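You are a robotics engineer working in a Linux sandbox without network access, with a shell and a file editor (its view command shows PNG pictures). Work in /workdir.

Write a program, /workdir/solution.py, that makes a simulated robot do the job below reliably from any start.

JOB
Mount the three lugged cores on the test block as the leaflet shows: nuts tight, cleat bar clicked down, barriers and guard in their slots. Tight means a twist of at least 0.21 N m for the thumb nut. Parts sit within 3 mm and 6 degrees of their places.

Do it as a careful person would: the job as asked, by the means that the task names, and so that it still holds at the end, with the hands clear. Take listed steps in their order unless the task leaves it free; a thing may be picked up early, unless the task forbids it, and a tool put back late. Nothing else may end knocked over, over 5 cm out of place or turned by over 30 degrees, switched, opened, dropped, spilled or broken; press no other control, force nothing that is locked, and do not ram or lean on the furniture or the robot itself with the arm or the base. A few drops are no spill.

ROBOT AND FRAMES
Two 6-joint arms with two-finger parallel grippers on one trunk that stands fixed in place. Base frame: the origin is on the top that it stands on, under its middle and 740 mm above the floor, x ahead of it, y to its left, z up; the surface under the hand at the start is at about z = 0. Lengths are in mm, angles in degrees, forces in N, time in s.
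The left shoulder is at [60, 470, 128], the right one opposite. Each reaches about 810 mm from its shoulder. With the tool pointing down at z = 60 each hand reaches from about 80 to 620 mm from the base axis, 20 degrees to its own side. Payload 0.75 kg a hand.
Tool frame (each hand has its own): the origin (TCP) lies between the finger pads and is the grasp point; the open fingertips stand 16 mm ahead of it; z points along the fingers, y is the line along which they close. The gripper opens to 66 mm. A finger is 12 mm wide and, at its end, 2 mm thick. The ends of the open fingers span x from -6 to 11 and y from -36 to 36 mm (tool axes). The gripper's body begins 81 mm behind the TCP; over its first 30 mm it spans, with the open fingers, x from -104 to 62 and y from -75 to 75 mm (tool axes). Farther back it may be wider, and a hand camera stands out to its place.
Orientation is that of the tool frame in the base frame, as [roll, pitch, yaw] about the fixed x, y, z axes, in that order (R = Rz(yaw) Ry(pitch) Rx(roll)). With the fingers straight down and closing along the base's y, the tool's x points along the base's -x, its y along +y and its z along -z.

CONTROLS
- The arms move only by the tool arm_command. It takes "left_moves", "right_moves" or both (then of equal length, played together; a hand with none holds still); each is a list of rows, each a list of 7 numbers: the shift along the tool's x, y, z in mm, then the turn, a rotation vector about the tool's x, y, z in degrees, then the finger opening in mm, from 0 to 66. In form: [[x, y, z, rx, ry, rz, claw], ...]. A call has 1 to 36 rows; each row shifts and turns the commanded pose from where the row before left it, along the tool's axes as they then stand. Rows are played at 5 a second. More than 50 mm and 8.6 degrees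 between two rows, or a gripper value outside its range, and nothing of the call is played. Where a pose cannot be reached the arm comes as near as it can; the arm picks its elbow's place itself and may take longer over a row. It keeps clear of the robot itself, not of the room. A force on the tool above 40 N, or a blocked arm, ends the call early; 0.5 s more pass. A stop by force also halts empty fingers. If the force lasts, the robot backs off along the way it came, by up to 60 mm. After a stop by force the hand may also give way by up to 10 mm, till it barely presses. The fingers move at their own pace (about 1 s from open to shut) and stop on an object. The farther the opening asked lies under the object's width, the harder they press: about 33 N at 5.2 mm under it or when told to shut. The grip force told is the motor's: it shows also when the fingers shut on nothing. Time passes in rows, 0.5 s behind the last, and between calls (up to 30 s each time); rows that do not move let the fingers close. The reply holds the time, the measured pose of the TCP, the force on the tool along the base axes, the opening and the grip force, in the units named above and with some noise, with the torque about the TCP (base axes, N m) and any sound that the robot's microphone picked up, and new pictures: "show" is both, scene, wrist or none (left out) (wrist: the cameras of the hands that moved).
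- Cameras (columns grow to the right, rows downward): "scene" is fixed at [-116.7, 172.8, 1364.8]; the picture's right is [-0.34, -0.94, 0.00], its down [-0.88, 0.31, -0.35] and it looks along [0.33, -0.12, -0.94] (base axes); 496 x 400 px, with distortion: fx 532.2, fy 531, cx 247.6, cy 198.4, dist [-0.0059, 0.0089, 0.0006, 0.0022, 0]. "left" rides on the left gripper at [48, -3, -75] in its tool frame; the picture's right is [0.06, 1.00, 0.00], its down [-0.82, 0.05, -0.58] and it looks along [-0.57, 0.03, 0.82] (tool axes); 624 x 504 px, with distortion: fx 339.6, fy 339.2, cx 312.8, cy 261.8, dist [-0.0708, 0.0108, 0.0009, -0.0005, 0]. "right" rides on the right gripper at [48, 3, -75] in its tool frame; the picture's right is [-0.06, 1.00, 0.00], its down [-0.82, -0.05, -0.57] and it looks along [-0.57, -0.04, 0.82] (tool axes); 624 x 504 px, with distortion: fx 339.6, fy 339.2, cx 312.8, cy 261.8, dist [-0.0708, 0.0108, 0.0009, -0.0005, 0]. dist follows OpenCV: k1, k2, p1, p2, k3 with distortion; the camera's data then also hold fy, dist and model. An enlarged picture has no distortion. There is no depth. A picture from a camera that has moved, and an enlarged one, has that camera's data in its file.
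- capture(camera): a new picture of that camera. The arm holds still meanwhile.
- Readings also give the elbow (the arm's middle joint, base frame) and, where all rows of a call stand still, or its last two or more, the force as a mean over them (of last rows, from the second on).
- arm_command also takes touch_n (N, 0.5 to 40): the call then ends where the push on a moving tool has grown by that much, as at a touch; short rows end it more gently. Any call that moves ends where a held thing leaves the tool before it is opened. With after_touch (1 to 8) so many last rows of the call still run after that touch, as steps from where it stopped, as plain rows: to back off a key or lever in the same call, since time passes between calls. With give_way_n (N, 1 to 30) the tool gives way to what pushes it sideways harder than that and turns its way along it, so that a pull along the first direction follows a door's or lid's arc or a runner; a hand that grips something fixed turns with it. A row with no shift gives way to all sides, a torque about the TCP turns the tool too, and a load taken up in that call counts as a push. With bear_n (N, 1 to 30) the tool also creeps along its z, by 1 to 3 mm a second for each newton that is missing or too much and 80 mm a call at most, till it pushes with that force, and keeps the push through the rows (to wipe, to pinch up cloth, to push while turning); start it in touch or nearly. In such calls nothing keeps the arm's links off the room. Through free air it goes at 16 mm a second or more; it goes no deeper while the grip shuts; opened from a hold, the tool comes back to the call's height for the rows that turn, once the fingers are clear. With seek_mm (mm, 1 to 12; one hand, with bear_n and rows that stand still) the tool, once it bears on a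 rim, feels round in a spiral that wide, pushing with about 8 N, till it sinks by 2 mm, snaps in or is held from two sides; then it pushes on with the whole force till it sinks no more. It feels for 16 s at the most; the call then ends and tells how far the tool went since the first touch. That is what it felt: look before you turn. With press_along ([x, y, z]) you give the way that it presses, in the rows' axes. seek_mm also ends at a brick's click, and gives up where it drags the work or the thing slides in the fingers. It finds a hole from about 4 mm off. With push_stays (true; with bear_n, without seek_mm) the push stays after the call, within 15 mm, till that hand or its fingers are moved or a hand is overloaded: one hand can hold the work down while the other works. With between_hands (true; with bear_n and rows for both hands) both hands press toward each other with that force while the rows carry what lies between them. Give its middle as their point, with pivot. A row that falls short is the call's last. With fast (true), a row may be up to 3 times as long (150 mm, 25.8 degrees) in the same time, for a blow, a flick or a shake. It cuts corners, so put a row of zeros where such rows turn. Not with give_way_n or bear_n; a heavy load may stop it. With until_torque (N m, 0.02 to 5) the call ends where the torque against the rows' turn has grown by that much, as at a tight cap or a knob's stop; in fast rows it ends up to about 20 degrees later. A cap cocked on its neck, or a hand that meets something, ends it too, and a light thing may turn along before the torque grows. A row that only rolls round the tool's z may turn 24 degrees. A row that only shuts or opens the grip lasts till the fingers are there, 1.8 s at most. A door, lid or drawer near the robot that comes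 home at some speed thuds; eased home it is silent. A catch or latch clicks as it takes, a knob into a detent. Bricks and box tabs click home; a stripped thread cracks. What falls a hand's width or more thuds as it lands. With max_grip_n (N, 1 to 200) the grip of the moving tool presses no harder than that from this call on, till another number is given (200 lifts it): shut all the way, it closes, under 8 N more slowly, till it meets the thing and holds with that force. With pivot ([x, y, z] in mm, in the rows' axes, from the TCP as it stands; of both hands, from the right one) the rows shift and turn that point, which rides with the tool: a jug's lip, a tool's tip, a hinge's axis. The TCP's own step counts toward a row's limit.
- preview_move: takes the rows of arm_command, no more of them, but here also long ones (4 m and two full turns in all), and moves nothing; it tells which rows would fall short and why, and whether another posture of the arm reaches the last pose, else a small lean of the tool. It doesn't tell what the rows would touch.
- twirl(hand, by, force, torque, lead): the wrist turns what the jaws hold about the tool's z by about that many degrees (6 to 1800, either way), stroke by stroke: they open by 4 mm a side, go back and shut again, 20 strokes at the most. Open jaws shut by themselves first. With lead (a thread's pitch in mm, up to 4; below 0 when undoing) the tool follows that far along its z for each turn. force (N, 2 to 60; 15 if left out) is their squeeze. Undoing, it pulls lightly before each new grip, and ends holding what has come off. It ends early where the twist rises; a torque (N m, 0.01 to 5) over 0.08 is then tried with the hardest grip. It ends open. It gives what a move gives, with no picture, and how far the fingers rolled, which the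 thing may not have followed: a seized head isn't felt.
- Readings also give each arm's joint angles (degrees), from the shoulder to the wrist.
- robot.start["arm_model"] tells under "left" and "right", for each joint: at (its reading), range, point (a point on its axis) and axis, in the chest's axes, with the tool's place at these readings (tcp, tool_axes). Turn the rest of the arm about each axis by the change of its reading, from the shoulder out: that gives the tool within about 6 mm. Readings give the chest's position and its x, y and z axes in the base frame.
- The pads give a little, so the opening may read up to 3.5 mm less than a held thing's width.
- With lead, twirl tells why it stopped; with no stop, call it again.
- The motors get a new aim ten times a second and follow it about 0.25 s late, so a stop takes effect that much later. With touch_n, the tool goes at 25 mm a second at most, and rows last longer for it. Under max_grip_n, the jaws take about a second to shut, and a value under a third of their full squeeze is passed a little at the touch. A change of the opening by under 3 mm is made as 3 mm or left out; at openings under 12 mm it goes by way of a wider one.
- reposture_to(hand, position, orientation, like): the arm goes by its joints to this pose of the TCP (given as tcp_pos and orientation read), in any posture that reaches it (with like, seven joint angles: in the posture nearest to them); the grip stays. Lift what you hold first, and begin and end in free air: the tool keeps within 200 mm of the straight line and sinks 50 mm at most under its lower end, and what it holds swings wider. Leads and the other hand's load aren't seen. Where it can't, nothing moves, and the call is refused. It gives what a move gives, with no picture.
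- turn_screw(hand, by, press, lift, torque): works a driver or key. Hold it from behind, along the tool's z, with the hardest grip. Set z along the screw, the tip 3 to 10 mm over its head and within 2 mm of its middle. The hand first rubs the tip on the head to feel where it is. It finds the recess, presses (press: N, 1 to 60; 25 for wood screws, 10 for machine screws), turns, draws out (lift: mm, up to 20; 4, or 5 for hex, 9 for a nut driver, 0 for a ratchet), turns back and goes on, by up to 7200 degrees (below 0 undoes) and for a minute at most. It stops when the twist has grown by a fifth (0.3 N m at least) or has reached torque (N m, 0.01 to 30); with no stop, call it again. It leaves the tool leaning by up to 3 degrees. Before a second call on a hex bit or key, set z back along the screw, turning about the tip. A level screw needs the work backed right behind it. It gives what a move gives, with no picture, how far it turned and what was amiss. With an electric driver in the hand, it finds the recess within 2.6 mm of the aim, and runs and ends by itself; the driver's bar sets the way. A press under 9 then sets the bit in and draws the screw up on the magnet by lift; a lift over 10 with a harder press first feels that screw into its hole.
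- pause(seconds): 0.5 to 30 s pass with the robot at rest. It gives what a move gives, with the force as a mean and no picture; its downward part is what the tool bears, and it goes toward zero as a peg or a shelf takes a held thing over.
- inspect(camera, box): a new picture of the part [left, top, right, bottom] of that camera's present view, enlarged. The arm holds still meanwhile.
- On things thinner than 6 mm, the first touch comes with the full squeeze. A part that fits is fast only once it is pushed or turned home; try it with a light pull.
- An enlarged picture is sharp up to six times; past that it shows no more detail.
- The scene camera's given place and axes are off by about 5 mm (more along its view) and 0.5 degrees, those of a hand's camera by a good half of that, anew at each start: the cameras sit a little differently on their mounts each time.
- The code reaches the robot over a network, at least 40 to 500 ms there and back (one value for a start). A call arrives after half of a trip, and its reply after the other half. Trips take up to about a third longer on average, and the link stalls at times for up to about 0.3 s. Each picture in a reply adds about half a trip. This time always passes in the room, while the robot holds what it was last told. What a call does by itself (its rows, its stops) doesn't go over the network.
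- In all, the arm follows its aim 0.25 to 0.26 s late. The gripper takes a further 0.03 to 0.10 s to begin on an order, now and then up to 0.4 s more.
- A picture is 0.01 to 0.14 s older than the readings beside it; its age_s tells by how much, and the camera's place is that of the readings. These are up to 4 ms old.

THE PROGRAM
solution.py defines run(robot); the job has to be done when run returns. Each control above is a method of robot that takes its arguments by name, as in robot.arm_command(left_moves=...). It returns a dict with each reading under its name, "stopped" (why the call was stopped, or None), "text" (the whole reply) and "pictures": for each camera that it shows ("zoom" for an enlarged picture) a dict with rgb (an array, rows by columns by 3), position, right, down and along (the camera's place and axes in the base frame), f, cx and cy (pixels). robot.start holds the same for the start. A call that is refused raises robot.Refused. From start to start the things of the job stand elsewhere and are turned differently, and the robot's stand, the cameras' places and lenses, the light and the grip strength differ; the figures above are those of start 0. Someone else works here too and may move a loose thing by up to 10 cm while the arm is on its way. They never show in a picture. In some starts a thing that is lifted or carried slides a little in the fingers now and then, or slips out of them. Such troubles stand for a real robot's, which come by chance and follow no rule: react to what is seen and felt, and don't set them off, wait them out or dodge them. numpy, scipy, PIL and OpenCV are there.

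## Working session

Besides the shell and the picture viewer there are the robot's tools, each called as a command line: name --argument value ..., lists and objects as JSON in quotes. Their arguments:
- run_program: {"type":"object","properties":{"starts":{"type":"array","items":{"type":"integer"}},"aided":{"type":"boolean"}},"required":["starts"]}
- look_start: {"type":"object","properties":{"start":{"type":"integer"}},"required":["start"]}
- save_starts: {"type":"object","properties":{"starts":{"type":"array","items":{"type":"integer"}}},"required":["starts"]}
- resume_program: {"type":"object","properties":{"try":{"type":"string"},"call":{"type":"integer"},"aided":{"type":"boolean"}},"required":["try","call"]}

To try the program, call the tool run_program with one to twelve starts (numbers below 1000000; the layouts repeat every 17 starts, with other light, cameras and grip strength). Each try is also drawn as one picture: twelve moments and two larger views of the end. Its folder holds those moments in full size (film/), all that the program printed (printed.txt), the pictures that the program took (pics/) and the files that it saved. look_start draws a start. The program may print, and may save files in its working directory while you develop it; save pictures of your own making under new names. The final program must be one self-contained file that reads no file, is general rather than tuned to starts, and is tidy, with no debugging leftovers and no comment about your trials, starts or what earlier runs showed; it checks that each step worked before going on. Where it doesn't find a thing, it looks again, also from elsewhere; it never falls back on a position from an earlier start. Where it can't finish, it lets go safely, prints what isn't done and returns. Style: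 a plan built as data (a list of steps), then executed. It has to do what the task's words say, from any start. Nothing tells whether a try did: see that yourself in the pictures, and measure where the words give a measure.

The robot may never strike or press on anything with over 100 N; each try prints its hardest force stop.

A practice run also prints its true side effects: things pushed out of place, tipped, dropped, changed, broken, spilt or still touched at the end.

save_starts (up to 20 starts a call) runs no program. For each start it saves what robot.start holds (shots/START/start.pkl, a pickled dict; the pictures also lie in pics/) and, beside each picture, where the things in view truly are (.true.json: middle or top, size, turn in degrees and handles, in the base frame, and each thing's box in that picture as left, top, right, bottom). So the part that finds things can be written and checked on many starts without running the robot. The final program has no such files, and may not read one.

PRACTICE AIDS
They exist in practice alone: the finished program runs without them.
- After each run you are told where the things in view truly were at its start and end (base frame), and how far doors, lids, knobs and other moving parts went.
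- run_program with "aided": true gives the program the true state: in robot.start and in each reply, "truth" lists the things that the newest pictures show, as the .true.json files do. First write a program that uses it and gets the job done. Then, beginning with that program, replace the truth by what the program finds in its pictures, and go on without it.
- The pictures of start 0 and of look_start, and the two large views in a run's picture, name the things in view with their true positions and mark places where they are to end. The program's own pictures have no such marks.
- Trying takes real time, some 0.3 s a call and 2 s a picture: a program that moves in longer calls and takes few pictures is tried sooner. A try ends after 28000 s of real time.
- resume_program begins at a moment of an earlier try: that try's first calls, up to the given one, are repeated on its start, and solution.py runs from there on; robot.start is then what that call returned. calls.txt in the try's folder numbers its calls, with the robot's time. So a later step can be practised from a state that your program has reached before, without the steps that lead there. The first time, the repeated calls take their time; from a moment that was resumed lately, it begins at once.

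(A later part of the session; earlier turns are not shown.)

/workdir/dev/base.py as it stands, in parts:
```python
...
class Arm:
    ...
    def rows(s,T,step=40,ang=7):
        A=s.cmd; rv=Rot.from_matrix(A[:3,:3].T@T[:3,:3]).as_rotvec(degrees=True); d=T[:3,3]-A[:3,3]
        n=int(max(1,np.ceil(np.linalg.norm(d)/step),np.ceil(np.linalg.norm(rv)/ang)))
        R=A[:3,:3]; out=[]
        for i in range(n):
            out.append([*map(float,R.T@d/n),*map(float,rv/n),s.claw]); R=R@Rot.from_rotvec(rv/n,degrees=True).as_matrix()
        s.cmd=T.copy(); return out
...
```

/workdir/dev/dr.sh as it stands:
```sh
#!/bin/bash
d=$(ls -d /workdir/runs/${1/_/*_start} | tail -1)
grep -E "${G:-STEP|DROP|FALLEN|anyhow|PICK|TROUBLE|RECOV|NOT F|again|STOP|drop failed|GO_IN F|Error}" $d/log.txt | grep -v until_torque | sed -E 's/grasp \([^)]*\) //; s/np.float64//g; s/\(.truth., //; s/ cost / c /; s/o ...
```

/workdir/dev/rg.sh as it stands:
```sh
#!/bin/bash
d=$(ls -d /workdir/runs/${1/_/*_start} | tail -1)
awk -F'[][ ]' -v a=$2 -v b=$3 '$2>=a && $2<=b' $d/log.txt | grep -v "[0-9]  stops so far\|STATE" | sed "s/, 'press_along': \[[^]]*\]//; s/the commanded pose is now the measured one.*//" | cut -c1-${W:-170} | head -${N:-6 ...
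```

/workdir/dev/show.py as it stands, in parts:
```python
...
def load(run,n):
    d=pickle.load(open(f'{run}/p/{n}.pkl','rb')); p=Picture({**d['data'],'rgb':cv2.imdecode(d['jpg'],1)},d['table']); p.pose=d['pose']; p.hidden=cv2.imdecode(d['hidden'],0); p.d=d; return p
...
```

```bash
cd /workdir; dev/rg.sh 036_20 702 720 | cut -c1-300; grep -l "out of reach" runs/04[0-7]_*/log.txt runs/03[3-9]*/log.txt; grep -h "out of reach" runs/04[0-7]_*/log.txt runs/03[3-9]*/log.txt | cut -c1-330 | head -30; ls dev
```

```text
[702 1675] PICK barrier left grasp (0.0 6.4 46.1 107.9 -107.9 33.0) cost 0.9 2.2 open 26 12 (66.1 316.6 12.3 | -93.2 t0.1) -> (124.1 35.4 12.0 | -89.8 t0.0) 
[704 1680]  part (0.3 -0.4 0.1 0.1 0.0 -0.0) 45 50
[706 1681]  part (-0.1 -0.2 0.0 0.1 0.0 -0.1) 44 50
[709 1686]  settled 2 el 145 (0.1 -0.3 -0.2) (-0.2 0.2 0.0)
[710 1688]  lowered 0.1 True F [1.4, 0.2, 4.9]
[714 1694]  hold (-0.0 -0.2 0.1 -0.2 -0.6 -0.2) 38 38 w 2.8
[716 1699]  hold (-0.0 -0.2 0.1 -0.2 -0.6 -0.2) 38 38 w 2.8
[716 1699]    block (0.7 0.0 -0.2 -0.1 -0.1 0.0) 108 117 part off (-0.8 0.1 55.7 -0.1 -0.2 0.1)
[718 1701]  hold (-0.0 -0.2 0.1 -0.2 -0.6 -0.2) 38 38 w 2.8
[718 1701]    block (0.9 0.0 -0.2 -0.0 -0.1 0.1) 81 81 part off (1.2 0.7 29.2 0.1 -0.1 -0.1)
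[720 1703]  hold (-0.0 -0.2 0.1 -0.2 -0.6 -0.2) 37 37 w 2.8
[720 1703]    block (1.0 -0.2 -0.2 -0.0 -0.1 0.0) 85 86 part off (0.1 0.0 20.9 0.2 -0.1 0.1)
runs/043_start22/log.txt
runs/043_start44/log.txt
runs/046_start10/log.txt
runs/046_start27/log.txt
runs/046_start44/log.txt
runs/046_start61/log.txt
runs/047_start102/log.txt
runs/033_start5/log.txt
[59 162]   arm_command left   13  left hand out of reach, approached as far as the arm can: row 12 (row 12: the arm would meet the robot's body; short by 4.0 mm and 1.0 degrees) F [5.3, 1.1, 2.3] T [-0.11, 0.12, -0.07] w 66.0
[65 174]   arm_command left   6  left hand out of reach, approached as far as the arm can: row 1 (row 1: the arm would meet the robot's body; short by 5.0 mm and 0.0 degrees) F [1.8, -0.4, 4.2] T [0.03, 0.09, -0.11] w 66.0
[67 176]   arm_command left   9  left hand out of reach, approached as far as the arm can: row 1 (row 1: the arm would meet the robot's body; short by 8.0 mm and 1.0 degrees) F [1.6, 0.6, 4.1] T [-0.04, 0.03, -0.14] w 32.0
[68 177]   arm_command left   5  left hand out of reach, approached as far as the arm can: row 1 (row 1: the arm would meet the robot's body; short by 10.0 mm and 0.0 degrees) F [1.7, 1.9, 4.4] T [0.07, 0.13, 0.03] w 32.0
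[74 189]   arm_command left   5  left hand out of reach, approached as far as the arm can: row 2 (row 2: the arm would meet the robot's body; short by 7.0 mm and 1.0 degrees) F [2.7, 0.0, 4.2] T [-0.03, 0.13, 0.06] w 66.0
[76 191]   arm_command left   8  left hand out of reach, approached as far as the arm can: row 1 (row 1: the arm would meet the robot's body; short by 8.0 mm and 1.0 degrees) F [1.0, 0.8, 2.8] T [-0.03, 0.04, 0.0] w 32.0
[561 1374]   arm_command right   11  right hand out of reach, approached as far as the arm can: row 10 (row 10: the arm would meet the robot's body; short by 3.0 mm and 2.0 degrees) F [1.2, 0.9, 2.6] T [-0.06, -0.06, -0.08] w 66.0
[700 1728]   arm_command right   7  right hand out of reach, approached as far as the arm can: row 4 (row 4: the arm would meet the robot's body; short by 7.0 mm and 4.0 degrees) F [2.0, -0.4, 3.8] T [-0.16, -0.08, 0.0] w 66.0
[844 2088]   arm_command right   11  right hand out of reach, approached as far as the arm can: row 10 (row 10: the arm would meet the robot's body; short by 4.0 mm and 3.0 degrees) F [1.4, 1.3, 3.7] T [-0.11, -0.08, 0.0] w 66.0
[992 2464]   arm_command right   7  right hand out of reach, approached as far as the arm can: row 4 (row 4: the arm would meet the robot's body; short by 4.0 mm and 2.0 degrees) F [1.1, 0.9, 4.8] T [-0.13, -0.09, -0.04] w 66.0
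[1158 2873]   arm_command right   7  right hand out of reach, approached as far as the arm can: row 3 (row 3: the arm would meet the robot's body; short by 5.0 mm and 3.0 degrees) F [1.4, 1.0, 3.0] T [-0.05, -0.11, -0.1] w 66.0
[1288 3190]   arm_command right   9  right hand out of reach, approached as far as the arm can: row 8 (row 8: the arm would meet the robot's body; short by 5.0 mm and 3.0 degrees) F [0.8, 1.0, 4.9] T [-0.15, -0.11, 0.04] w 66.0
[428 1200]   arm_command right   5  right hand out of reach, approached as far as the arm can: row 2 (row 2: the arm would meet the robot's body; short by 5.0 mm and 0.0 degrees) F [2.0, 0.8, 3.9] T [-0.16, -0.04, 0.02] w 65.9
[430 1202]   arm_command right   7  right hand out of reach, approached as far as the arm can: row 1 (row 1: the arm would meet the robot's body; short by 8.0 mm and 1.0 degrees) F [-0.6, 0.9, 3.0] T [0.05, -0.16, -0.06] w 42.9
[431 1141]   arm_command right   5  right hand out of reach, approached as far as the arm can: row 1 (row 1: the arm would meet the robot's body; short by 8.0 mm and 0.0 degrees) F [0.9, 1.0, 2.7] T [-0.17, -0.07, 0.05] w 66.0
[433 1142]   arm_command right   9  right hand out of reach, approached as far as the arm can: row 1 (row 1: the arm would meet the robot's body; short by 7.0 mm and 1.0 degrees) F [0.6, 0.5, 4.2] T [-0.05, -0.13, -0.05] w 42.8
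[514 1364]   arm_command right   6  right hand out of reach, approached as far as the arm can: row 5 (row 5: the arm would meet the robot's body; short by 6.0 mm and 0.0 degrees) F [0.1, 1.7, 4.5] T [-0.21, -0.04, 0.02] w 66.0
[516 1365]   arm_command right   4  right hand out of reach, approached as far as the arm can: row 1 (row 1: the arm would meet the robot's body; short by 4.0 mm and 0.0 degrees) F [1.4, 0.7, 3.0] T [-0.14, -0.12, 0.04] w 51.0
[482 1335]   arm_command right   5  right hand out of reach, approached as far as the arm can: row 1 (row 1: the arm would meet the robot's body; short by 4.0 mm and 0.0 degrees) F [0.6, 0.1, 3.7] T [-0.16, -0.09, 0.03] w 65.9
[484 1336]   arm_command right   9  right hand out of reach, approached as far as the arm can: row 1 (row 1: the arm would meet the robot's body; short by 7.0 mm and 1.0 degrees) F [0.9, 0.7, 4.4] T [-0.22, -0.04, 0.0] w 42.9
[589 1595]   arm_command right   3  right hand out of reach, approached as far as the arm can: row 2 (row 2: the arm would meet the robot's body; short by 5.0 mm and 0.0 degrees) F [1.7, 0.9, 3.7] T [-0.07, 0.1, 0.15] w 66.0
[591 1596]   arm_command right   4  right hand out of reach, approached as far as the arm can: row 1 (row 1: the arm would meet the robot's body; short by 5.0 mm and 1.0 degrees) F [2.5, 2.4, 2.6] T [-0.05, -0.01, 0.13] w 36.8
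[62 176]   arm_command left  6  left hand out of reach, approached as far as the arm can: row 2 (row 2: the arm would meet the robot's body; short by 4.0 mm and 0.0 degrees) F [1.2, -0.1, 4.5] T [-0.01, 0.14, 0.03] w 66.0
[64 178]   arm_command left  8  left hand out of reach, approached as far as the arm can: row 1 (row 1: the arm would meet the robot's body; short by 8.0 mm and 1.0 degrees) F [4.5, 1.1, 2.8] T [0.0, 0.18, 0.04] w 32.0
Ts.pkl
__pycache__
an1.py
an2.py
an3.py
ba.py
ba1.py
ba2.py
ba3.py
ba4.py
base.py
blk.py
blocks.pkl
blocks.py
build.py
cal19.pkl
cal2.pkl
cal2.py
cal4.pkl
core.py
dr.sh
draw.py
drops.py
edge.py
fing.pkl
fing_g.pkl
g.pkl
harness.py
kin.py
lg.sh
log5.pkl
mv.py
nut3.py
nut4.py
off.py
parts.pkl
parts2.pkl
plan.py
prev.py
rec.py
rg.sh
sag.py
sag2.py
selfcol.pkl
show.py
slides.py
slips.py
sm.py
src_037
src_042
st1.py
st2.py
st3.py
sub.py
t1.py
t10.py
t11.py
t12.py
t13.py
t14.py
t15.py
t16.py
t17.py
t18.py
t19.py
t2.py
t20.py
t21.py
t22.py
t23.py
t24.py
t25.py
t26.py
t3.py
t4.py
t5.py
t6.py
t7.py
t8.py
t9.py
vis.py
```

```bash
cd /workdir; dev/rg.sh 047_107 586 612 | cut -c1-220; echo; dev/rg.sh 047_104 505 521 | cut -c1-400;  dev/rg.sh 047_104 548 562 | cut -c1-300
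```

```text
[587 1515]  CHECK barrier (-0.6 -0.2 0.6 0.4 0.4 -0.3) 55 55
[587 1515] STEP barrier between yellow and blue
[589 1520] PICK barrier right grasp (0.0 3.9 48.5 123.1 -123.1 8.6) cost 0.2 2.3 open 26 12 (274.6 -130.2 10.8 | -77.5 t0.5) -> (325.1 36.8 12.0 | 89.8 t0.0) RELAY
[591 1525] TROUBLE in sight_part : the barrier is no longer where it was
[592 1528] STEP barrier between yellow and blue
[596 1538] spot barrier (274.6 -130.2 10.8 | 102.5 t0.5) -> None [(11, 55)]
[598 1539] spot barrier (274.8 -131.3 11.1 | 102.6 t0.7) -> None [(9, 55)]
[600 1542] spot barrier (261.8 -72.8 11.8 | 102.6 t0.7) -> None [(5, 55)]
[603 1552] spot barrier (325.3 111.8 12.0 | -90.2 t0.0) -> None [(5, 55)]
[605 1555] spot barrier (325.9 261.8 12.0 | -90.2 t0.0) -> None [(6, 55)]
[607 1558] spot barrier (325.1 36.8 12.0 | -90.2 t0.0) -> None [(0, 55)]
[612 1572] spot barrier (274.8 -131.3 11.1 | 102.6 t0.7) -> None [(8, 55)]

[511 1637]   arm_command right [366.5, -22.7, 58.1]  2 STOP stopped in row 2 (right hand): the force on the tool passed its limit at 40 N (the readings are from after the
[517 1646]  tight True h 0.0 fr 0.12 0.16 0.14 0.17 0.19 0.18 0.16 0.16 0.12 0.16 0.13 0.17 0.16 0.11 0.18 0.13 0.13 0.16 0.16 0.09 0.18 0.17 0.13 0.12 0.18 0.14 -0.31 | 
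[521 1653]  CHECK thumb nut (-0.0 0.2 0.0 0.2 0.2 0.0) 66 66
[521 1653] STEP cleat bar clicked down
[551 1717]  settled 7 el 54 (0.7 -0.0 0.8) (-0.0 0.5 0.1)
[554 1722]  lowered 2.0 True F [5.2, 12.7, 7.9]
[555 1726]  pressed 18 (263.5 52.8 83.5 | 75.3 t171.0) [0.0, -0.8, 19.9]
[556 1731]  pressed 22 (263.6 52.9 83.4 | 74.5 t170.7) [-1.1, -3.1, 23.3]
[557 1735]   arm_command right  {'bear_n': 26} 15  heard: snap F [-1.3, -4.2, 28.5] T [-0.68, 0.35, 0.07] w 15.2
[557 1735]  pressed 26 (263.3 52.1 82.4 | 73.8 t170.5) [-1.3, -4.2, 28.5]
[558 1735]  hold (-0.4 -0.0 -0.4 -1.1 1.5 0.1) 83 108 w 15.2
[558 1735]    block (0.5 -0.6 0.1 -0.2 0.0 0.0) 119 123 part off (0.0 -0.1 0.3 -0.3 0.1 -0.4)
[558 1735]  GO_IN True (0.0 -0.1 0.3 -0.3 0.1 -0.4) F [-1.3, -4.2, 28.5]
[559 1737]   arm_command right [271.5, 53.8, 78.9]  3 STOP stopped in row 1 (right hand): the force on the tool passed its limit at 40 N (the readings are from after the 
[562 1742]  CHECK cleat bar (0.1 0.0 0.3 0.0 0.0 -0.3) 87 120
[562 1742] STEP barrier between red and yellow
```

```bash
cd /workdir; G="STEP|DROP|FALLEN|PICK|TROUBLE|STOP|GO_IN F|out of" dev/dr.sh 047_102 28 230; dev/rg.sh 047_102 60 135 | cut -c1-200 | head -60
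```

```text
28 STEP red core on its stud
161 PICK guard right c 0 0 (332 19 0 | 10 t0.0) -> (130 -200 0 | 150 t0.0) 
193 PICK red core left c 0 0 (366 360 0 | -109 t0.0) -> (313 76 32 | -89 t0.0) 
228 STEP yellow core on its stud
230 PICK yellow core left c 0 0 (355 230 0 | -73 t0.0) -> (313 1 32 | -89 t0.0) 
[60 178] spot red core (370.7 354.7 0.0 | -110.0 t0.0) -> (366.9 360.3 -1.2 | -109.7 t0.3) [(112, 112), (112, 112), (65, 65), (46, 112), (41, 96)]
[62 182] spot yellow core (358.7 226.7 0.0 | -73.0 t0.0) -> (355.3 230.8 -0.5 | -73.3 t0.0) [(116, 116), (116, 116), (70, 114), (46, 96), (41, 114)]
[64 186] spot blue core (140.0 238.7 0.0 | -168.0 t0.0) -> (136.3 237.9 -1.5 | -167.6 t0.2) [(112, 112), (112, 112), (65, 65), (36, 112), (37, 120)]
[67 195] spot thumb nut (321.3 -424.0 0.0 | -1.0 t0.0) -> (323.1 -424.6 0.9 | -1.0 t0.0) [(66, 66), (66, 66)]
[69 200] spot thumb nut (477.3 -97.3 0.0 | -2.0 t0.0) -> (476.5 -97.3 1.2 | -2.0 t0.1) [(65, 67), (65, 67)]
[71 203] spot thumb nut (382.7 -66.7 0.0 | -1.0 t0.0) -> None [(5, 9), (4, 9)]
[73 206] spot thumb nut (308.0 4.0 0.0 | -2.0 t0.0) -> None [(4, 14), (3, 17), (3, 22)]
[76 216] spot thumb nut (380.0 20.0 0.0 | 4.0 t0.0) -> None [(0, 0), (5, 11)]
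[78 221] spot thumb nut (358.7 222.7 0.0 | 2.0 t0.0) -> None [(10, 53), (9, 55)]
[83 234] spot holder (381.3 -250.7 0.0 | 116.0 t0.0) -> (380.8 -256.8 0.8 | 114.3 t0.6) [(91, 126), (90, 126), (45, 119)]
[85 236] spot barrier (393.2 -284.2 12.6 | 114.3 t0.6) -> (392.6 -283.0 12.7 | 114.0 t0.9) [(50, 55)]
[87 239] spot barrier (368.6 -229.5 13.1 | 114.3 t0.6) -> (367.4 -228.5 13.0 | 114.4 t1.3) [(50, 55)]
[90 248] spot thumb nut (382.7 72.0 0.0 | -1.0 t0.0) -> None [(2, 10), (4, 6)]
[93 257] spot thumb nut (382.7 -84.0 0.0 | -1.0 t0.0) -> None [(4, 21), (6, 15)]
[96 267] spot thumb nut (308.0 216.0 0.0 | 2.0 t0.0) -> None [(9, 47), (16, 66), (6, 58)]
[98 269] spot thumb nut (352.0 228.0 0.0 | 2.0 t0.0) -> None [(11, 47), (14, 60)]
[102 280] spot thumb nut (348.0 237.3 0.0 | -1.0 t0.0) -> None [(12, 66), (13, 60), (6, 51)]
[106 288] spot thumb nut (376.0 56.0 0.0 | -1.0 t0.0) -> None [(1, 25), (6, 6)]
[108 292] spot thumb nut (294.7 217.3 0.0 | 2.0 t0.0) -> None [(17, 66), (17, 66), (11, 51)]
[110 295] spot thumb nut (352.0 232.0 0.0 | 4.0 t0.0) -> None [(12, 60), (14, 60), (3, 66)]
[114 304] spot thumb nut (386.7 58.7 0.0 | 2.0 t0.0) -> None [(2, 39), (3, 11)]
[116 309] spot thumb nut (296.0 217.3 0.0 | 2.0 t0.0) -> None [(14, 66), (16, 66), (10, 62)]
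[118 311] spot thumb nut (349.3 236.0 0.0 | -2.0 t0.0) -> None [(12, 66), (12, 66), (9, 46)]
[122 320] spot thumb nut (378.7 64.0 0.0 | -1.0 t0.0) -> None [(2, 12), (4, 5), (0, 7)]
[124 323] spot thumb nut (308.0 -5.3 0.0 | 2.0 t0.0) -> None [(0, 0), (0, 0)]
[126 327] spot thumb nut (296.0 213.3 0.0 | 2.0 t0.0) -> None [(10, 56), (17, 66)]
[128 329] spot thumb nut (325.3 221.3 0.0 | 2.0 t0.0) -> None [(10, 47), (11, 66), (15, 58)]
[131 339] spot thumb nut (284.0 -100.0 0.0 | -4.0 t0.0) -> None [(4, 19)]
[135 345] spot thumb nut (385.3 -68.0 0.0 | -1.0 t0.0) -> None [(4, 8), (4, 9)]
```

```bash
cd /workdir; cat > /tmp/t.py <<'EOF'
import pickle,sys,numpy as np
run,a,b=sys.argv[1],int(sys.argv[2]),int(sys.argv[3])
st,C=pickle.load(open(f'/workdir/runs/{run}/calls.pkl','rb'))
for n,k,kw,r in C:
    if a<=n<=b:
        side='left' if 'left_moves' in kw else 'right'; rows=np.array(kw.get(side+'_moves',[[0]*7]))
        print(n,side,len(rows),np.round(rows[:,:6].sum(0),1),rows[-1,6],{x:y for x,y in kw.items() if not x.endswith('moves') and x not in('show','press_along')},r[side+'_tcp_pos'],r[side+'_orientation'],'F',r[side+'_ft_force'],'T',r[side+'_torque'],'w',r[side+'_grip_width'],(r['stopped'] or '')[:int(sys.argv[4]) if len(sys.argv)>4 else 300])
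EOF
cp /tmp/t.py dev/calls.py; python3 dev/calls.py 047_start104 553 562; python3 dev/calls.py 047_start104 505 519; dev/rg.sh 047_107 612 660 | cut -c1-200
```

```text
553 right 3 [0.9 0.3 5.5 0.  0.  0. ] 0.0 {} [264.0, 54.1, 83.1] [-177.6, 7.0, -87.2] F [5.4, 12.2, 5.5] T [-0.16, 0.29, 0.13] w 14.9 
554 right 2 [0.4 0.2 2.7 0.  0.  0. ] 0.0 {} [264.0, 54.1, 83.1] [-177.5, 7.2, -87.2] F [5.2, 12.7, 7.9] T [-0.36, 0.23, 0.16] w 14.9 
555 right 15 [0. 0. 0. 0. 0. 0.] 0.0 {'bear_n': 18} [264.0, 54.4, 82.9] [-177.0, 8.4, -87.2] F [0.0, -0.8, 19.9] T [-0.58, 0.34, 0.1] w 15.2 
556 right 15 [0. 0. 0. 0. 0. 0.] 0.0 {'bear_n': 22} [264.0, 54.4, 82.8] [-176.9, 8.7, -87.2] F [-1.1, -3.1, 23.3] T [-0.57, 0.31, 0.1] w 15.2 
557 right 15 [0. 0. 0. 0. 0. 0.] 0.0 {'bear_n': 26} [263.7, 53.7, 81.9] [-176.8, 8.8, -87.2] F [-1.3, -4.2, 28.5] T [-0.68, 0.35, 0.07] w 15.2 
559 right 3 [0. 0. 0. 0. 0. 0.] 38.0 {} [271.5, 53.8, 78.9] [-176.5, 9.3, -87.8] F [1.9, 3.6, 0.9] T [0.0, -0.12, -0.02] w 33.5 stopped in row 1 (right hand): the force on the tool passed its limit at 40 N (the readings are from after the stop); the commanded pose is now the measured one
560 right 11 [-12.5  -5.4 -64.4   0.6  -1.    0.5] 38.0 {} [266.1, 55.1, 131.9] [-176.7, 8.9, -87.5] F [0.0, 1.0, -4.9] T [0.08, -0.08, 0.1] w 37.5 
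561 right 3 [0. 0. 0. 0. 0. 0.] 66.0 {} [266.1, 54.7, 136.6] [-176.7, 8.9, -87.8] F [-0.8, -4.6, -4.1] T [0.08, 0.01, 0.12] w 65.7 
505 right 2 [-6.4 -3.7 -2.  -0.5 -1.   2.6] 0.0 {} [366.1, -24.1, 56.6] [-178.2, 0.0, -154.8] F [6.9, 10.2, -15.1] T [-0.19, 0.04, 0.45] w 27.3 
506 right 2 [-4.7  0.  -2.  -0.5 -1.   2.9] 0.0 {} [365.7, -23.8, 56.9] [-178.3, 0.0, -157.6] F [-2.8, -2.4, -16.1] T [0.02, -0.01, 0.32] w 26.7 
507 right 2 [-5.  -0.2 -1.8 -0.4 -1.   2.6] 0.0 {} [365.4, -23.6, 57.1] [-178.3, 0.1, -160.0] F [-2.5, 1.0, -11.8] T [-0.12, 0.09, 0.26] w 26.7 
508 right 2 [-5.3 -0.3 -1.7 -0.5 -1.   2.7] 0.0 {} [364.8, -23.5, 57.2] [-178.3, 0.2, -162.4] F [-9.8, -8.0, -12.5] T [-0.3, 0.33, 0.37] w 26.4 
509 right 2 [-5.7 -0.5 -1.7 -0.5 -1.   2.8] 0.0 {} [364.6, -23.3, 57.2] [-178.3, 0.3, -164.7] F [-4.8, -1.3, -9.2] T [-0.78, 0.74, 0.41] w 26.4 
510 right 2 [-6.  -0.5 -1.9 -0.6 -1.   3.1] 0.0 {} [364.6, -23.0, 57.4] [-178.4, 0.5, -167.5] F [-18.7, -18.3, -13.2] T [-0.84, 0.46, 0.22] w 26.4 
511 right 2 [-4.2 -1.6 13.2  0.5  0.3  2.7] 0.0 {} [366.5, -22.7, 58.1] [-178.8, 0.6, -170.8] F [-1.6, -1.4, -0.6] T [0.13, 0.02, -0.16] w 26.4 stopped in row 2 (right hand): the force on the tool passed its limit at 40 N (the readings are from after the stop); the commanded pose is now the measured one
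512 right 2 [-7.8 -0.8 -3.3 -0.6 -1.2  2.5] 0.0 {} [366.7, -22.7, 58.0] [-178.8, 0.8, -172.0] F [-4.4, -4.4, -1.4] T [0.04, 0.17, 0.18] w 26.4 
513 right 2 [-2.8 -1.   7.2  0.4 -0.1  3.2] 0.0 {} [367.5, -22.3, 57.8] [-178.7, 1.2, -175.0] F [-10.7, -13.0, 3.9] T [0.1, 0.19, 0.12] w 26.0 
514 right 2 [-3.  -0.4 -0.5 -0.3 -0.2  2.7] 0.0 {} [368.0, -22.3, 57.8] [-178.8, 1.3, -177.5] F [-14.1, -18.2, 5.0] T [0.1, 0.13, 0.2] w 26.0 
515 right 2 [-2.   0.1 -0.3 -0.4  0.   2.8] 0.0 {} [368.5, -22.4, 57.9] [-178.9, 1.4, -179.6] F [-11.8, -14.6, 5.2] T [-0.07, 0.02, 0.35] w 26.0 
516 right 2 [-1.9 -0.1 -0.3 -0.3 -0.   3.1] 0.0 {} [368.8, -22.6, 57.7] [-179.1, 1.3, 177.7] F [-15.5, -20.2, 4.5] T [0.04, 0.0, 0.53] w 26.4 
517 right 2 [-2.1 -0.2 -0.3 -0.1 -0.4  2.9] 0.0 {} [369.2, -22.6, 57.7] [-179.1, 1.4, 175.2] F [-16.6, -18.8, 5.9] T [-0.09, 0.12, 0.57] w 26.4 
518 right 3 [0. 0. 0. 0. 0. 0.] 41.0 {} [383.8, -23.5, 57.8] [179.3, 2.7, 172.9] F [-8.6, -12.5, -1.8] T [-0.11, 0.09, 0.12] w 41.5 
519 right 11 [ -4.1   1.7 -70.3  -1.2  -0.7  -0.2] 41.0 {} [383.2, -24.1, 117.2] [179.2, 2.6, 172.8] F [-1.2, -2.0, -4.9] T [0.02, -0.12, -0.14] w 41.5 
[612 1572] spot barrier (274.8 -131.3 11.1 | 102.6 t0.7) -> None [(8, 55)]
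[614 1574] spot barrier (261.8 -72.8 11.8 | 102.6 t0.7) -> None [(4, 55)]
[617 1584] spot barrier (325.3 111.8 12.0 | -90.2 t0.0) -> None [(3, 55)]
[619 1587] spot barrier (325.9 261.8 12.0 | -90.2 t0.0) -> None [(6, 55)]
[621 1591] spot barrier (325.1 36.8 12.0 | -90.2 t0.0) -> None [(0, 55)]
[629 1616]  anyhow barrier* [624, 626, 629] 70 (274.3 -130.4 11.3 | -77.9 t11.1) 114 116
[629 1616] FALLEN barrier (282.6 -105.9 16.0) -> (274.3 -130.4 11.3 | -77.9 t11.1) False ('truth', [269.0, -124.0, 42.0], 10, '(273.1 -124.8 40.7)')
[629 1616] PICK barrier right grasp (0.0 4.6 48.1 119.8 -119.8 14.7) cost 1.1 2.2 open 26 12 (274.3 -130.4 11.3 | -77.9 t11.1) -> (325.1 36.8 12.0 | 89.8 t0.0) RELAY
[631 1627]  part (-1.2 0.0 0.4 0.2 1.2 0.2) 57 57
[633 1628]  part (-0.2 -0.1 0.5 0.0 0.0 0.0) 58 58
[636 1633]  settled 2 el 82 (0.5 -0.5 -1.2) (0.2 -0.1 0.2)
[638 1637]  lowered -0.3 True F [0.5, 0.3, 2.8]
[644 1650]    block (-0.5 -0.8 0.5 -0.1 -0.1 0.1) 107 111 part off (-1.1 -1.8 55.0 -0.2 -0.2 -0.3)
[646 1652]    block (-0.3 -0.7 0.3 -0.1 -0.1 0.1) 83 86 part off (-0.6 -0.5 29.5 -0.2 0.2 -0.1)
[649 1662]  ASIDE bias (-0.0 0.3 -0.5 -0.3 0.0 0.0) 50 53 block (-0.2 -0.0 0.1 -0.1 -0.1 0.1) 137 160 pic 648
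[651 1663]    block (-0.3 -0.8 0.3 -0.1 -0.1 0.1) 83 86 part off (-0.2 1.6 19.9 0.0 0.2 0.2)
[655 1670]  settled 4 el 50 (-0.0 -0.3 -0.4) (-0.3 -0.4 0.0)
[657 1673]  lowered 0.3 True F [1.4, 2.0, 3.1]
[658 1673]    block (-0.4 -0.9 0.3 -0.1 -0.1 0.0) 72 75 part off (-0.2 0.7 -0.1 0.3 -0.1 -0.2)
[658 1673]  GO_IN True (-0.2 0.7 -0.1 0.3 -0.1 -0.2) F [1.4, 2.0, 3.1]
[660 1677] PICK barrier left grasp (0.0 3.0 49.0 -127.3 127.3 0.0) cost 1.4 1.4 open 12 12 (323.6 37.0 12.3 | -90.3 t0.4) -> (325.3 111.8 12.0 | -90.2 t0.0) 
```

```bash
cd /workdir; cat > /tmp/t.py <<'EOF'
import pickle,sys,glob,numpy as np
for d in sorted(glob.glob('/workdir/runs/04[3-7]_start*/calls.pkl')):
    st,C=pickle.load(open(d,'rb')); out=[]
    for i,(n,k,kw,r) in enumerate(C[:-2]):
        side='left' if 'left_moves' in kw else 'right'
        if 'snap' in r['text']:
            r2=C[i+1][3]; out.append('BAR F%.0f jump%s F2 %s'%(r[side+'_ft_force'][2],np.round(np.subtract(r2[side+'_tcp_pos'],r[side+'_tcp_pos']),0),np.round(r2[side+'_ft_force'])))
        rows=kw.get(side+'_moves'); 
        if rows and len(rows)==3 and rows[-1][6]==41:
            r0=C[i-1][3]; out.append('N%.0f/%.0f'%(np.linalg.norm(r0[side+'_ft_force']),np.linalg.norm(np.subtract(r0[side+'_tcp_pos'],r[side+'_tcp_pos']))))
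    print(d.split('/')[-2],*out)
EOF
python3 /tmp/t.py; grep -h " tight " runs/047*/log.txt | sed 's/fr \([0-9.]*\) .*|/fr \1 |/' | cut -c1-200
```

```text
043_start16 N18/15 N11/26 N3/9 N11/21 N4/3 N11/1 BAR F29 jump[0. 0. 0.] F2 [0. 2. 0.]
043_start22 N5/1 N13/4 N13/1 BAR F23 jump[ 8.  0. -4.] F2 [ 4. -0. 14.]
043_start24 N13/4 N21/5 N10/10 BAR F29 jump[11.  0. -0.] F2 [ -3. -13.  22.]
043_start30 N4/11 N15/3 N6/5 N19/13 N3/8 N14/21 BAR F24 jump[11. -0.  0.] F2 [ 2. -1. 22.]
043_start32 N23/8 N27/9 N6/4 N18/7 N4/9 N21/8 BAR F29 jump[ 9.  0. -4.] F2 [ 4. -1. 22.]
043_start44 N20/7
046_start10 N19/23 N5/9 N10/1 N4/8 N15/1 BAR F30 jump[ 9.  1. -3.] F2 [ 3. -5. 21.]
046_start27 N20/23 N4/11 N13/17 N4/10 N16/13 BAR F26 jump[ -4.   1. -11.] F2 [0. 1. 4.]
046_start44 N12/0 N19/15 N9/9 BAR F23 jump[ -4.   2. -10.] F2 [-1.  1.  5.]
046_start61 N4/10 N19/13 N4/9 N11/17 N4/10 N16/12 BAR F24 jump[10. -0. -0.] F2 [ 3. -8. 19.]
047_start102 N5/8 N17/3 N31/9 N4/7 N13/16 BAR F29 jump[10.  0. -4.] F2 [ 0. -5. 20.]
047_start103 N6/3 N15/9 N3/11 N15/0 BAR F28 jump[0. 0. 0.] F2 [2. 6. 1.]
047_start104 N4/9 N17/7 N4/10 N19/10 N26/15 BAR F28 jump[ 8.  0. -3.] F2 [2. 4. 1.]
047_start105 N23/23 N25/17 N11/2 BAR F30 jump[-0.  1.  0.] F2 [-2.  5. -1.]
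047_start106 N4/9 N5/3 N10/6 N26/11 N11/6 N5/12 N11/2 BAR F29 jump[ 9.  1. -2.] F2 [ -0. -10.  20.]
047_start107 N5/10 N7/3 N5/10 N16/17 N6/2 BAR F24 jump[ 8.  1. -4.] F2 [ 4.  0. 13.]
[298 647] STEP thumb nut tight on the red core
[403 1013]  tight True h 0.0 fr 0.10 | 0.49 0.48
[407 1019] STEP thumb nut tight on the yellow core
[458 1134] STEP thumb nut tight on the yellow core
[578 1551]  tight True h 0.0 fr 0.11 | 0.39 0.48 0.47
[582 1557] STEP thumb nut tight on the blue core
[743 2038]  tight True h 0.0 fr 0.11 | -0.00 0.03 0.16 0.20 0.30 0.38 0.46 0.45
[158 310] STEP thumb nut tight on the red core
[266 651]  tight True h 0.0 fr 0.13 | 0.51 0.59
[270 657] STEP thumb nut tight on the yellow core
[294 724] STEP thumb nut tight on the yellow core
[449 1213]  tight True h 0.0 fr 0.11 | 0.45 0.60
[453 1219] STEP thumb nut tight on the blue core
[566 1568]  tight True h 0.0 fr 0.11 | 0.17 0.10 -0.05 -0.04 0.22 0.32 0.34 0.40 0.46 0.47
[165 408] STEP thumb nut tight on the red core
[280 818]  tight True h 0.0 fr 0.13 | 0.46 0.36 0.38 0.39 0.25 0.19 0.22 0.07 0.11 0.22 0.40 0.45 0.60
[284 826] STEP thumb nut tight on the yellow core
[395 1226]  tight True h 0.0 fr 0.12 | 0.38 0.35 0.29 0.38 0.32 0.32 0.25 0.25 0.20 0.14 -0.01 0.12 0.27 0.43 0.54
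[399 1233] STEP thumb nut tight on the blue core
[517 1646]  tight True h 0.0 fr 0.12 | 0.36 0.38 0.31 0.26 0.40 0.38 0.25 0.45 0.32 0.26 0.37 0.41 0.22 -0.16 0.18 0.12 0.20 0.35 0.53 0.57
[155 350] STEP thumb nut tight on the red core
[287 726]  tight True h 0.0 fr 0.16 | 0.22 0.27 0.00 0.09 0.13 0.13 0.25 0.38 0.42 0.49 0.46 0.52
[291 732] STEP thumb nut tight on the yellow core
[426 1119]  tight True h 0.0 fr 0.15 | 0.26 0.23 0.17 0.10 0.12 0.17 0.33 0.37 0.40 0.42 0.54
[430 1124] STEP thumb nut tight on the blue core
[554 1500]  tight True h 0.0 fr 0.11 | 0.16 0.38 0.41 0.54
[195 412] STEP thumb nut tight on the red core
[291 757]  tight True h 0.0 fr 0.13 | 0.43 0.51
[295 763] STEP thumb nut tight on the yellow core
[398 1106]  tight True h 0.0 fr 0.12 | 0.43 0.51
[402 1112] STEP thumb nut tight on the blue core
[502 1434]  tight True h 0.0 fr 0.12 | 0.26 0.52 0.65
[152 301] STEP thumb nut tight on the red core
[255 621]  tight True h 0.0 fr 0.12 | 0.29 0.22 0.13 0.00 0.11 0.03 0.16 0.39 0.44 0.48
[259 627] STEP thumb nut tight on the yellow core
[390 1031]  tight True h 0.0 fr 0.09 | 0.34 0.31 0.04 0.14 0.17 0.15 0.15 0.23 0.32 0.46 0.47
[394 1037] STEP thumb nut tight on the blue core
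[516 1392]  tight True h 0.0 fr 0.08 | 0.36 0.38 0.30 0.34 0.30 0.33 0.27 0.15 0.14 0.00 0.01 0.22 0.42 0.52
```

```bash
cd /workdir; python3 dev/calls.py 047_start102 394 405 90 | cut -c1-250; echo; python3 dev/calls.py 047_start106 282 293 90| cut -c1-250; echo;  python3 dev/calls.py 047_start107 496 518 90| cut -c1-250; grep TIGHTEN runs/047_start10[267]/log.txt
```

```text
394 left 14 [ 6.9 -6.1  4.9 -0.3  0.4 85.1] 0.0 {'until_torque': 0.14} [375.1, 72.1, 56.8] [176.7, 0.2, 134.4] F [-2.1, 4.2, 0.1] T [-0.05, -0.21, 0.13] w 26.0 
395 left 13 [  2.5   3.8  -4.    0.    0.3 -85.1] 38.0 {} [369.9, 79.0, 55.5] [178.8, 3.1, -141.7] F [8.1, -11.6, -1.8] T [-0.06, 0.05, -0.08] w 38.0 
396 left 14 [ 5.  -8.3  3.9  0.4  0.2 85.1] 0.0 {'until_torque': 0.14} [371.8, 74.9, 55.9] [176.3, -0.6, 134.3] F [-6.9, 8.7, 0.6] T [-0.08, -0.21, 0.1] w 26.0 
397 left 14 [  1.9   6.   -6.6   0.6  -0.7 -85.2] 38.0 {} [373.0, 75.7, 58.7] [179.7, 3.0, -141.9] F [6.2, -9.0, -2.1] T [-0.08, -0.14, -0.15] w 38.0 
398 left 14 [ 4.6 -3.6  7.9 -0.7  0.1 84.8] 0.0 {'until_torque': 0.14} [372.7, 74.2, 58.8] [176.4, -0.1, 134.6] F [-5.2, 8.3, 0.3] T [-0.26, -0.14, 0.12] w 26.0 
399 left 14 [  1.    5.9  -7.8   0.6  -0.9 -84.9] 38.0 {} [373.5, 75.7, 58.3] [179.6, 3.3, -141.6] F [7.4, -8.5, -1.3] T [0.16, 0.07, -0.11] w 38.0 
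400 left 14 [ 5.6 -3.2  7.4 -0.5  0.5 85.1] 0.0 {'until_torque': 0.14} [373.6, 74.8, 58.3] [177.4, 2.3, 173.5] F [-0.2, 0.9, -0.8] T [0.04, 0.18, -0.44] w 26.0 stopped in row 9 (left hand): the torque grew by the amount asked; the commanded pose is n
401 left 8 [  2.4   1.6  -5.    0.4   0.1 -45.1] 38.0 {} [370.6, 76.5, 57.3] [179.3, 3.1, -141.0] F [3.4, -5.0, -2.1] T [-0.07, -0.06, -0.1] w 38.0 
402 left 3 [-1.8 -5.3 -5.5  1.2 -0.5  3.7] 0.0 {} [372.5, 75.2, 57.4] [179.8, 3.2, -143.3] F [-5.7, 4.1, -7.3] T [-0.13, -0.13, 0.49] w 26.0 
403 left 2 [ 1.9  1.  -1.8 -0.4 -0.1  3.6] 0.0 {} [372.7, 75.2, 57.7] [179.5, 3.3, -146.5] F [-6.8, 9.2, -12.3] T [-0.34, -0.21, 0.48] w 26.0 
404 left 3 [0. 0. 0. 0. 0. 0.] 41.0 {} [372.3, 76.4, 60.5] [179.2, 3.5, -147.6] F [-1.0, 1.8, -5.3] T [-0.17, 0.0, 0.1] w 41.2 
405 left 11 [ -3.9   0.6 -55.   -0.   -0.1  -0.6] 41.0 {} [372.4, 76.6, 113.5] [179.1, 3.5, -147.3] F [0.1, 0.8, -5.3] T [-0.08, -0.13, 0.1] w 41.2 

282 left 14 [ 6.8 -3.9  6.3 -0.7  0.2 84.9] 0.0 {'until_torque': 0.14} [373.4, 71.2, 59.4] [178.3, 1.0, 141.2] F [-5.1, 5.9, 0.4] T [-0.13, 0.19, 0.18] w 26.0 
283 left 13 [  0.7   3.7  -5.2   0.1   0.  -84.6] 38.0 {} [370.9, 76.4, 58.7] [-179.8, 1.9, -135.8] F [8.5, -11.3, -1.0] T [0.01, 0.11, -0.09] w 38.2 
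284 left 13 [ 6.6 -5.3  6.4 -0.2  0.1 84.7] 0.0 {'until_torque': 0.14} [371.6, 72.8, 58.6] [178.1, 0.6, 140.7] F [-9.1, 12.8, -0.4] T [-0.17, -0.26, 0.15] w 26.0 
285 left 13 [ -0.8   6.   -6.8   0.2  -0.6 -85. ] 38.0 {} [371.8, 75.4, 58.3] [-179.5, 1.8, -135.7] F [10.2, -13.5, -1.3] T [0.13, -0.02, -0.11] w 38.0 
286 left 13 [ 5.6 -2.5  8.3 -0.8 -0.  84.7] 0.0 {'until_torque': 0.14} [372.3, 72.2, 58.2] [178.1, 0.8, 141.1] F [-3.8, 6.7, -0.4] T [-0.23, 0.19, 0.16] w 26.0 
287 left 13 [ -2.2   4.5  -8.    0.3  -0.6 -84.6] 38.0 {} [371.8, 76.0, 58.1] [-179.9, 2.0, -135.9] F [8.4, -12.0, -1.3] T [0.06, 0.03, -0.11] w 38.0 
288 left 13 [ 6.6 -4.3  7.6 -0.2  0.6 84.6] 0.0 {'until_torque': 0.14} [372.6, 71.8, 58.1] [178.2, 1.0, 145.1] F [-1.7, 3.7, -1.0] T [-0.09, -0.18, -0.36] w 26.0 stopped in row 12 (left hand): the torque grew by the amount asked; the commanded pose i
289 left 12 [  0.7   4.   -4.8   0.1  -0.2 -80. ] 38.0 {} [372.6, 76.0, 56.2] [-179.7, 2.1, -134.6] F [10.1, -12.6, -1.0] T [0.03, 0.11, -0.04] w 38.0 
290 left 3 [ 6.2 -3.5 -7.1  0.9  0.3  4.3] 0.0 {} [372.8, 75.6, 56.4] [-179.7, 2.0, -137.2] F [3.3, -4.4, -4.6] T [0.21, 0.05, 0.43] w 27.4 
291 left 2 [ 1.9 -0.1 -2.4  0.1  0.1  3.2] 0.0 {} [372.9, 75.5, 56.4] [-179.7, 2.0, -139.8] F [-0.5, 1.0, -10.2] T [-0.05, -0.08, 0.51] w 27.4 
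292 left 3 [0. 0. 0. 0. 0. 0.] 41.0 {} [370.2, 72.5, 61.0] [-179.5, 2.0, -140.9] F [0.0, 0.0, -6.0] T [-0.13, -0.03, 0.16] w 41.2 
293 left 11 [ -2.1  -0.7 -55.1  -0.   -0.1  -0.3] 41.0 {} [369.8, 72.8, 114.7] [-179.6, 2.1, -140.9] F [0.6, -0.4, -5.8] T [-0.05, -0.07, 0.09] w 41.2 

496 left 13 [ -2.5   3.9  -6.7   0.   -0.8 -84.7] 38.0 {} [321.2, 82.9, 60.1] [178.0, 0.1, -134.3] F [0.3, -3.1, -3.2] T [-0.16, 0.0, -0.11] w 37.6 
497 left 13 [  4.2 -11.    5.8  -0.1   0.4  84.6] 0.0 {'until_torque': 0.14} [322.9, 79.9, 59.8] [180.0, -1.8, 142.5] F [-8.6, 13.2, -0.5] T [-0.34, 0.14, 0.18] w 28.1 
498 left 13 [ -2.4   4.4  -6.7  -0.1  -0.8 -84.8] 38.0 {} [324.4, 80.6, 60.9] [178.9, -0.2, -134.2] F [7.6, -10.9, -0.6] T [0.11, 0.01, -0.08] w 38.0 
499 left 13 [ 4.6 -3.8  6.9 -1.  -0.3 84.7] 0.0 {'until_torque': 0.14} [323.6, 79.5, 60.4] [179.9, -1.7, 142.6] F [-4.5, 7.8, 0.7] T [-0.23, 0.02, 0.18] w 27.7 
500 left 13 [ -2.8   4.   -7.    0.4  -0.9 -84.7] 38.0 {} [324.2, 81.6, 60.7] [178.7, 0.0, -134.1] F [4.9, -6.3, -2.3] T [-0.16, -0.04, -0.07] w 38.0 
501 left 13 [ 5.4 -6.2  7.1 -0.9  0.1 84.8] 0.0 {'until_torque': 0.14} [324.7, 81.0, 60.8] [178.8, -1.0, -162.1] F [0.0, 0.8, 1.8] T [-0.08, 0.0, -0.35] w 25.8 stopped in row 6 (left hand): the torque grew by the amount asked; the commanded pose is n
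502 left 6 [  4.    2.   -2.2   0.1  -0.1 -28.2] 38.0 {} [322.5, 81.7, 58.3] [178.3, 0.2, -133.1] F [8.1, -11.7, -0.6] T [0.01, 0.13, -0.06] w 38.0 
503 left 3 [-2.7 -4.5 -5.2  0.6  0.5  3.3] 0.0 {} [323.1, 81.1, 58.4] [178.4, -0.2, -135.4] F [-5.8, 7.0, -8.0] T [-0.2, -0.21, 0.36] w 27.7 
504 left 2 [-1.   0.2 -1.3 -0.1 -0.3  3.5] 0.0 {} [323.5, 81.3, 58.9] [178.4, -0.3, -139.1] F [-2.7, 3.3, -8.6] T [-0.19, -0.12, 0.38] w 28.1 
505 left 2 [-0.1  0.3 -0.8 -0.  -0.   2.2] 0.0 {} [323.5, 81.5, 59.2] [178.4, -0.3, -141.1] F [-2.5, 2.7, -8.8] T [-0.2, -0.14, 0.3] w 28.1 
506 left 2 [-0.   0.  -0.6  0.  -0.   2.7] 0.0 {} [323.7, 81.6, 59.6] [178.4, -0.3, -143.9] F [2.4, -6.0, -4.7] T [0.06, 0.1, 0.34] w 28.1 
507 left 2 [ 0.5  4.3  4.  -0.7  0.2  2.4] 0.0 {} [324.4, 81.8, 59.8] [178.4, -0.5, -146.5] F [7.0, -9.8, -1.8] T [0.23, 0.02, 0.3] w 27.7 
508 left 2 [ 4.3  0.3  0.2 -0.  -0.2  2.8] 0.0 {} [324.7, 82.0, 59.8] [178.5, -0.4, -148.6] F [10.9, -14.4, -0.1] T [0.15, 0.18, 0.33] w 27.7 
509 left 2 [ 2.3  0.3  0.2 -0.   0.3  2.7] 0.0 {} [324.7, 81.9, 59.9] [178.6, -0.4, -151.0] F [14.2, -18.3, -0.5] T [0.14, 0.1, 0.27] w 27.7 
510 left 2 [ 1.8  2.6 11.8 -1.7  0.4  2.8] 0.0 {} [324.2, 81.6, 60.0] [178.7, -0.6, -154.3] F [5.1, -3.3, 0.4] T [-0.21, -0.27, 0.15] w 27.4 
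511 left 2 [ 0.4 -4.4 -3.9  0.7 -0.1  2.1] 0.0 {} [323.4, 81.2, 59.9] [178.7, -0.8, -156.5] F [-1.9, 3.7, 0.2] T [-0.23, -0.21, 0.14] w 27.4 
512 left 2 [ 0.   0.2  0.3 -0.2 -0.2  2.3] 0.0 {} [322.9, 81.0, 59.9] [178.3, -0.7, -158.9] F [-3.0, 7.6, -0.8] T [-0.29, -0.13, 0.0] w 26.6 
513 left 2 [-3.4  2.4 -7.   1.1  0.   1.9] 0.0 {} [322.5, 80.8, 60.0] [178.6, -0.9, -161.2] F [12.8, -16.4, 0.3] T [0.33, 0.12, 0.01] w 26.2 
514 left 2 [-1.4  0.2  0.2 -0.  -0.3  2.7] 0.0 {} [322.2, 80.7, 60.0] [178.9, -1.0, -163.2] F [9.3, -15.4, 0.0] T [0.16, 0.07, 0.22] w 26.2 
515 left 2 [-1.7 -1.7  7.1 -0.9  0.1  3.1] 0.0 {} [322.0, 80.5, 60.1] [178.9, -1.1, -166.1] F [-4.2, 5.0, -0.3] T [-0.37, -0.01, 0.42] w 25.8 
516 left 2 [-1.4  0.3  0.5 -0.2 -0.1  2.7] 0.0 {} [322.2, 80.4, 60.2] [178.5, -1.2, -168.7] F [-4.1, 4.5, -0.4] T [-0.32, 0.03, 0.52] w 26.2 
517 left 3 [0. 0. 0. 0. 0. 0.] 41.0 {} [322.5, 82.5, 60.2] [178.0, -1.1, -169.5] F [-3.9, 4.8, 0.9] T [-0.11, 0.01, 0.09] w 41.0 
518 left 11 [ -0.   -0.4 -67.5   1.5  -0.7   0.1] 41.0 {} [322.0, 83.2, 114.3] [177.9, -1.1, -169.8] F [-0.8, 0.1, -6.0] T [-0.12, -0.04, 0.08] w 41.0 
runs/047_start102/log.txt:[339 747] TIGHTEN left (1.0 0.0 23.0 0.0 180.0 0.0) 90 42 h 7.0
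runs/047_start102/log.txt:[515 1290] TIGHTEN left (1.0 0.0 23.0 0.0 180.0 0.0) 90 42 h 7.0
runs/047_start102/log.txt:[678 1794] TIGHTEN right (1.0 0.0 23.0 0.0 180.0 0.0) 90 42 h 7.0
runs/047_start106/log.txt:[227 492] TIGHTEN left (1.0 0.0 23.0 0.0 180.0 0.0) 90 42 h 7.0
runs/047_start106/log.txt:[334 847] TIGHTEN left (1.0 0.0 23.0 0.0 180.0 0.0) 90 42 h 7.0
runs/047_start106/log.txt:[437 1179] TIGHTEN right (1.0 0.0 23.0 0.0 180.0 0.0) 90 42 h 7.0
runs/047_start107/log.txt:[187 366] TIGHTEN left (1.0 0.0 23.0 0.0 180.0 0.0) 90 42 h 7.0
runs/047_start107/log.txt:[318 773] TIGHTEN left (1.0 0.0 23.0 0.0 180.0 0.0) 90 42 h 7.0
runs/047_start107/log.txt:[441 1134] TIGHTEN left (1.0 0.0 23.0 0.0 180.0 0.0) 90 42 h 7.0
```

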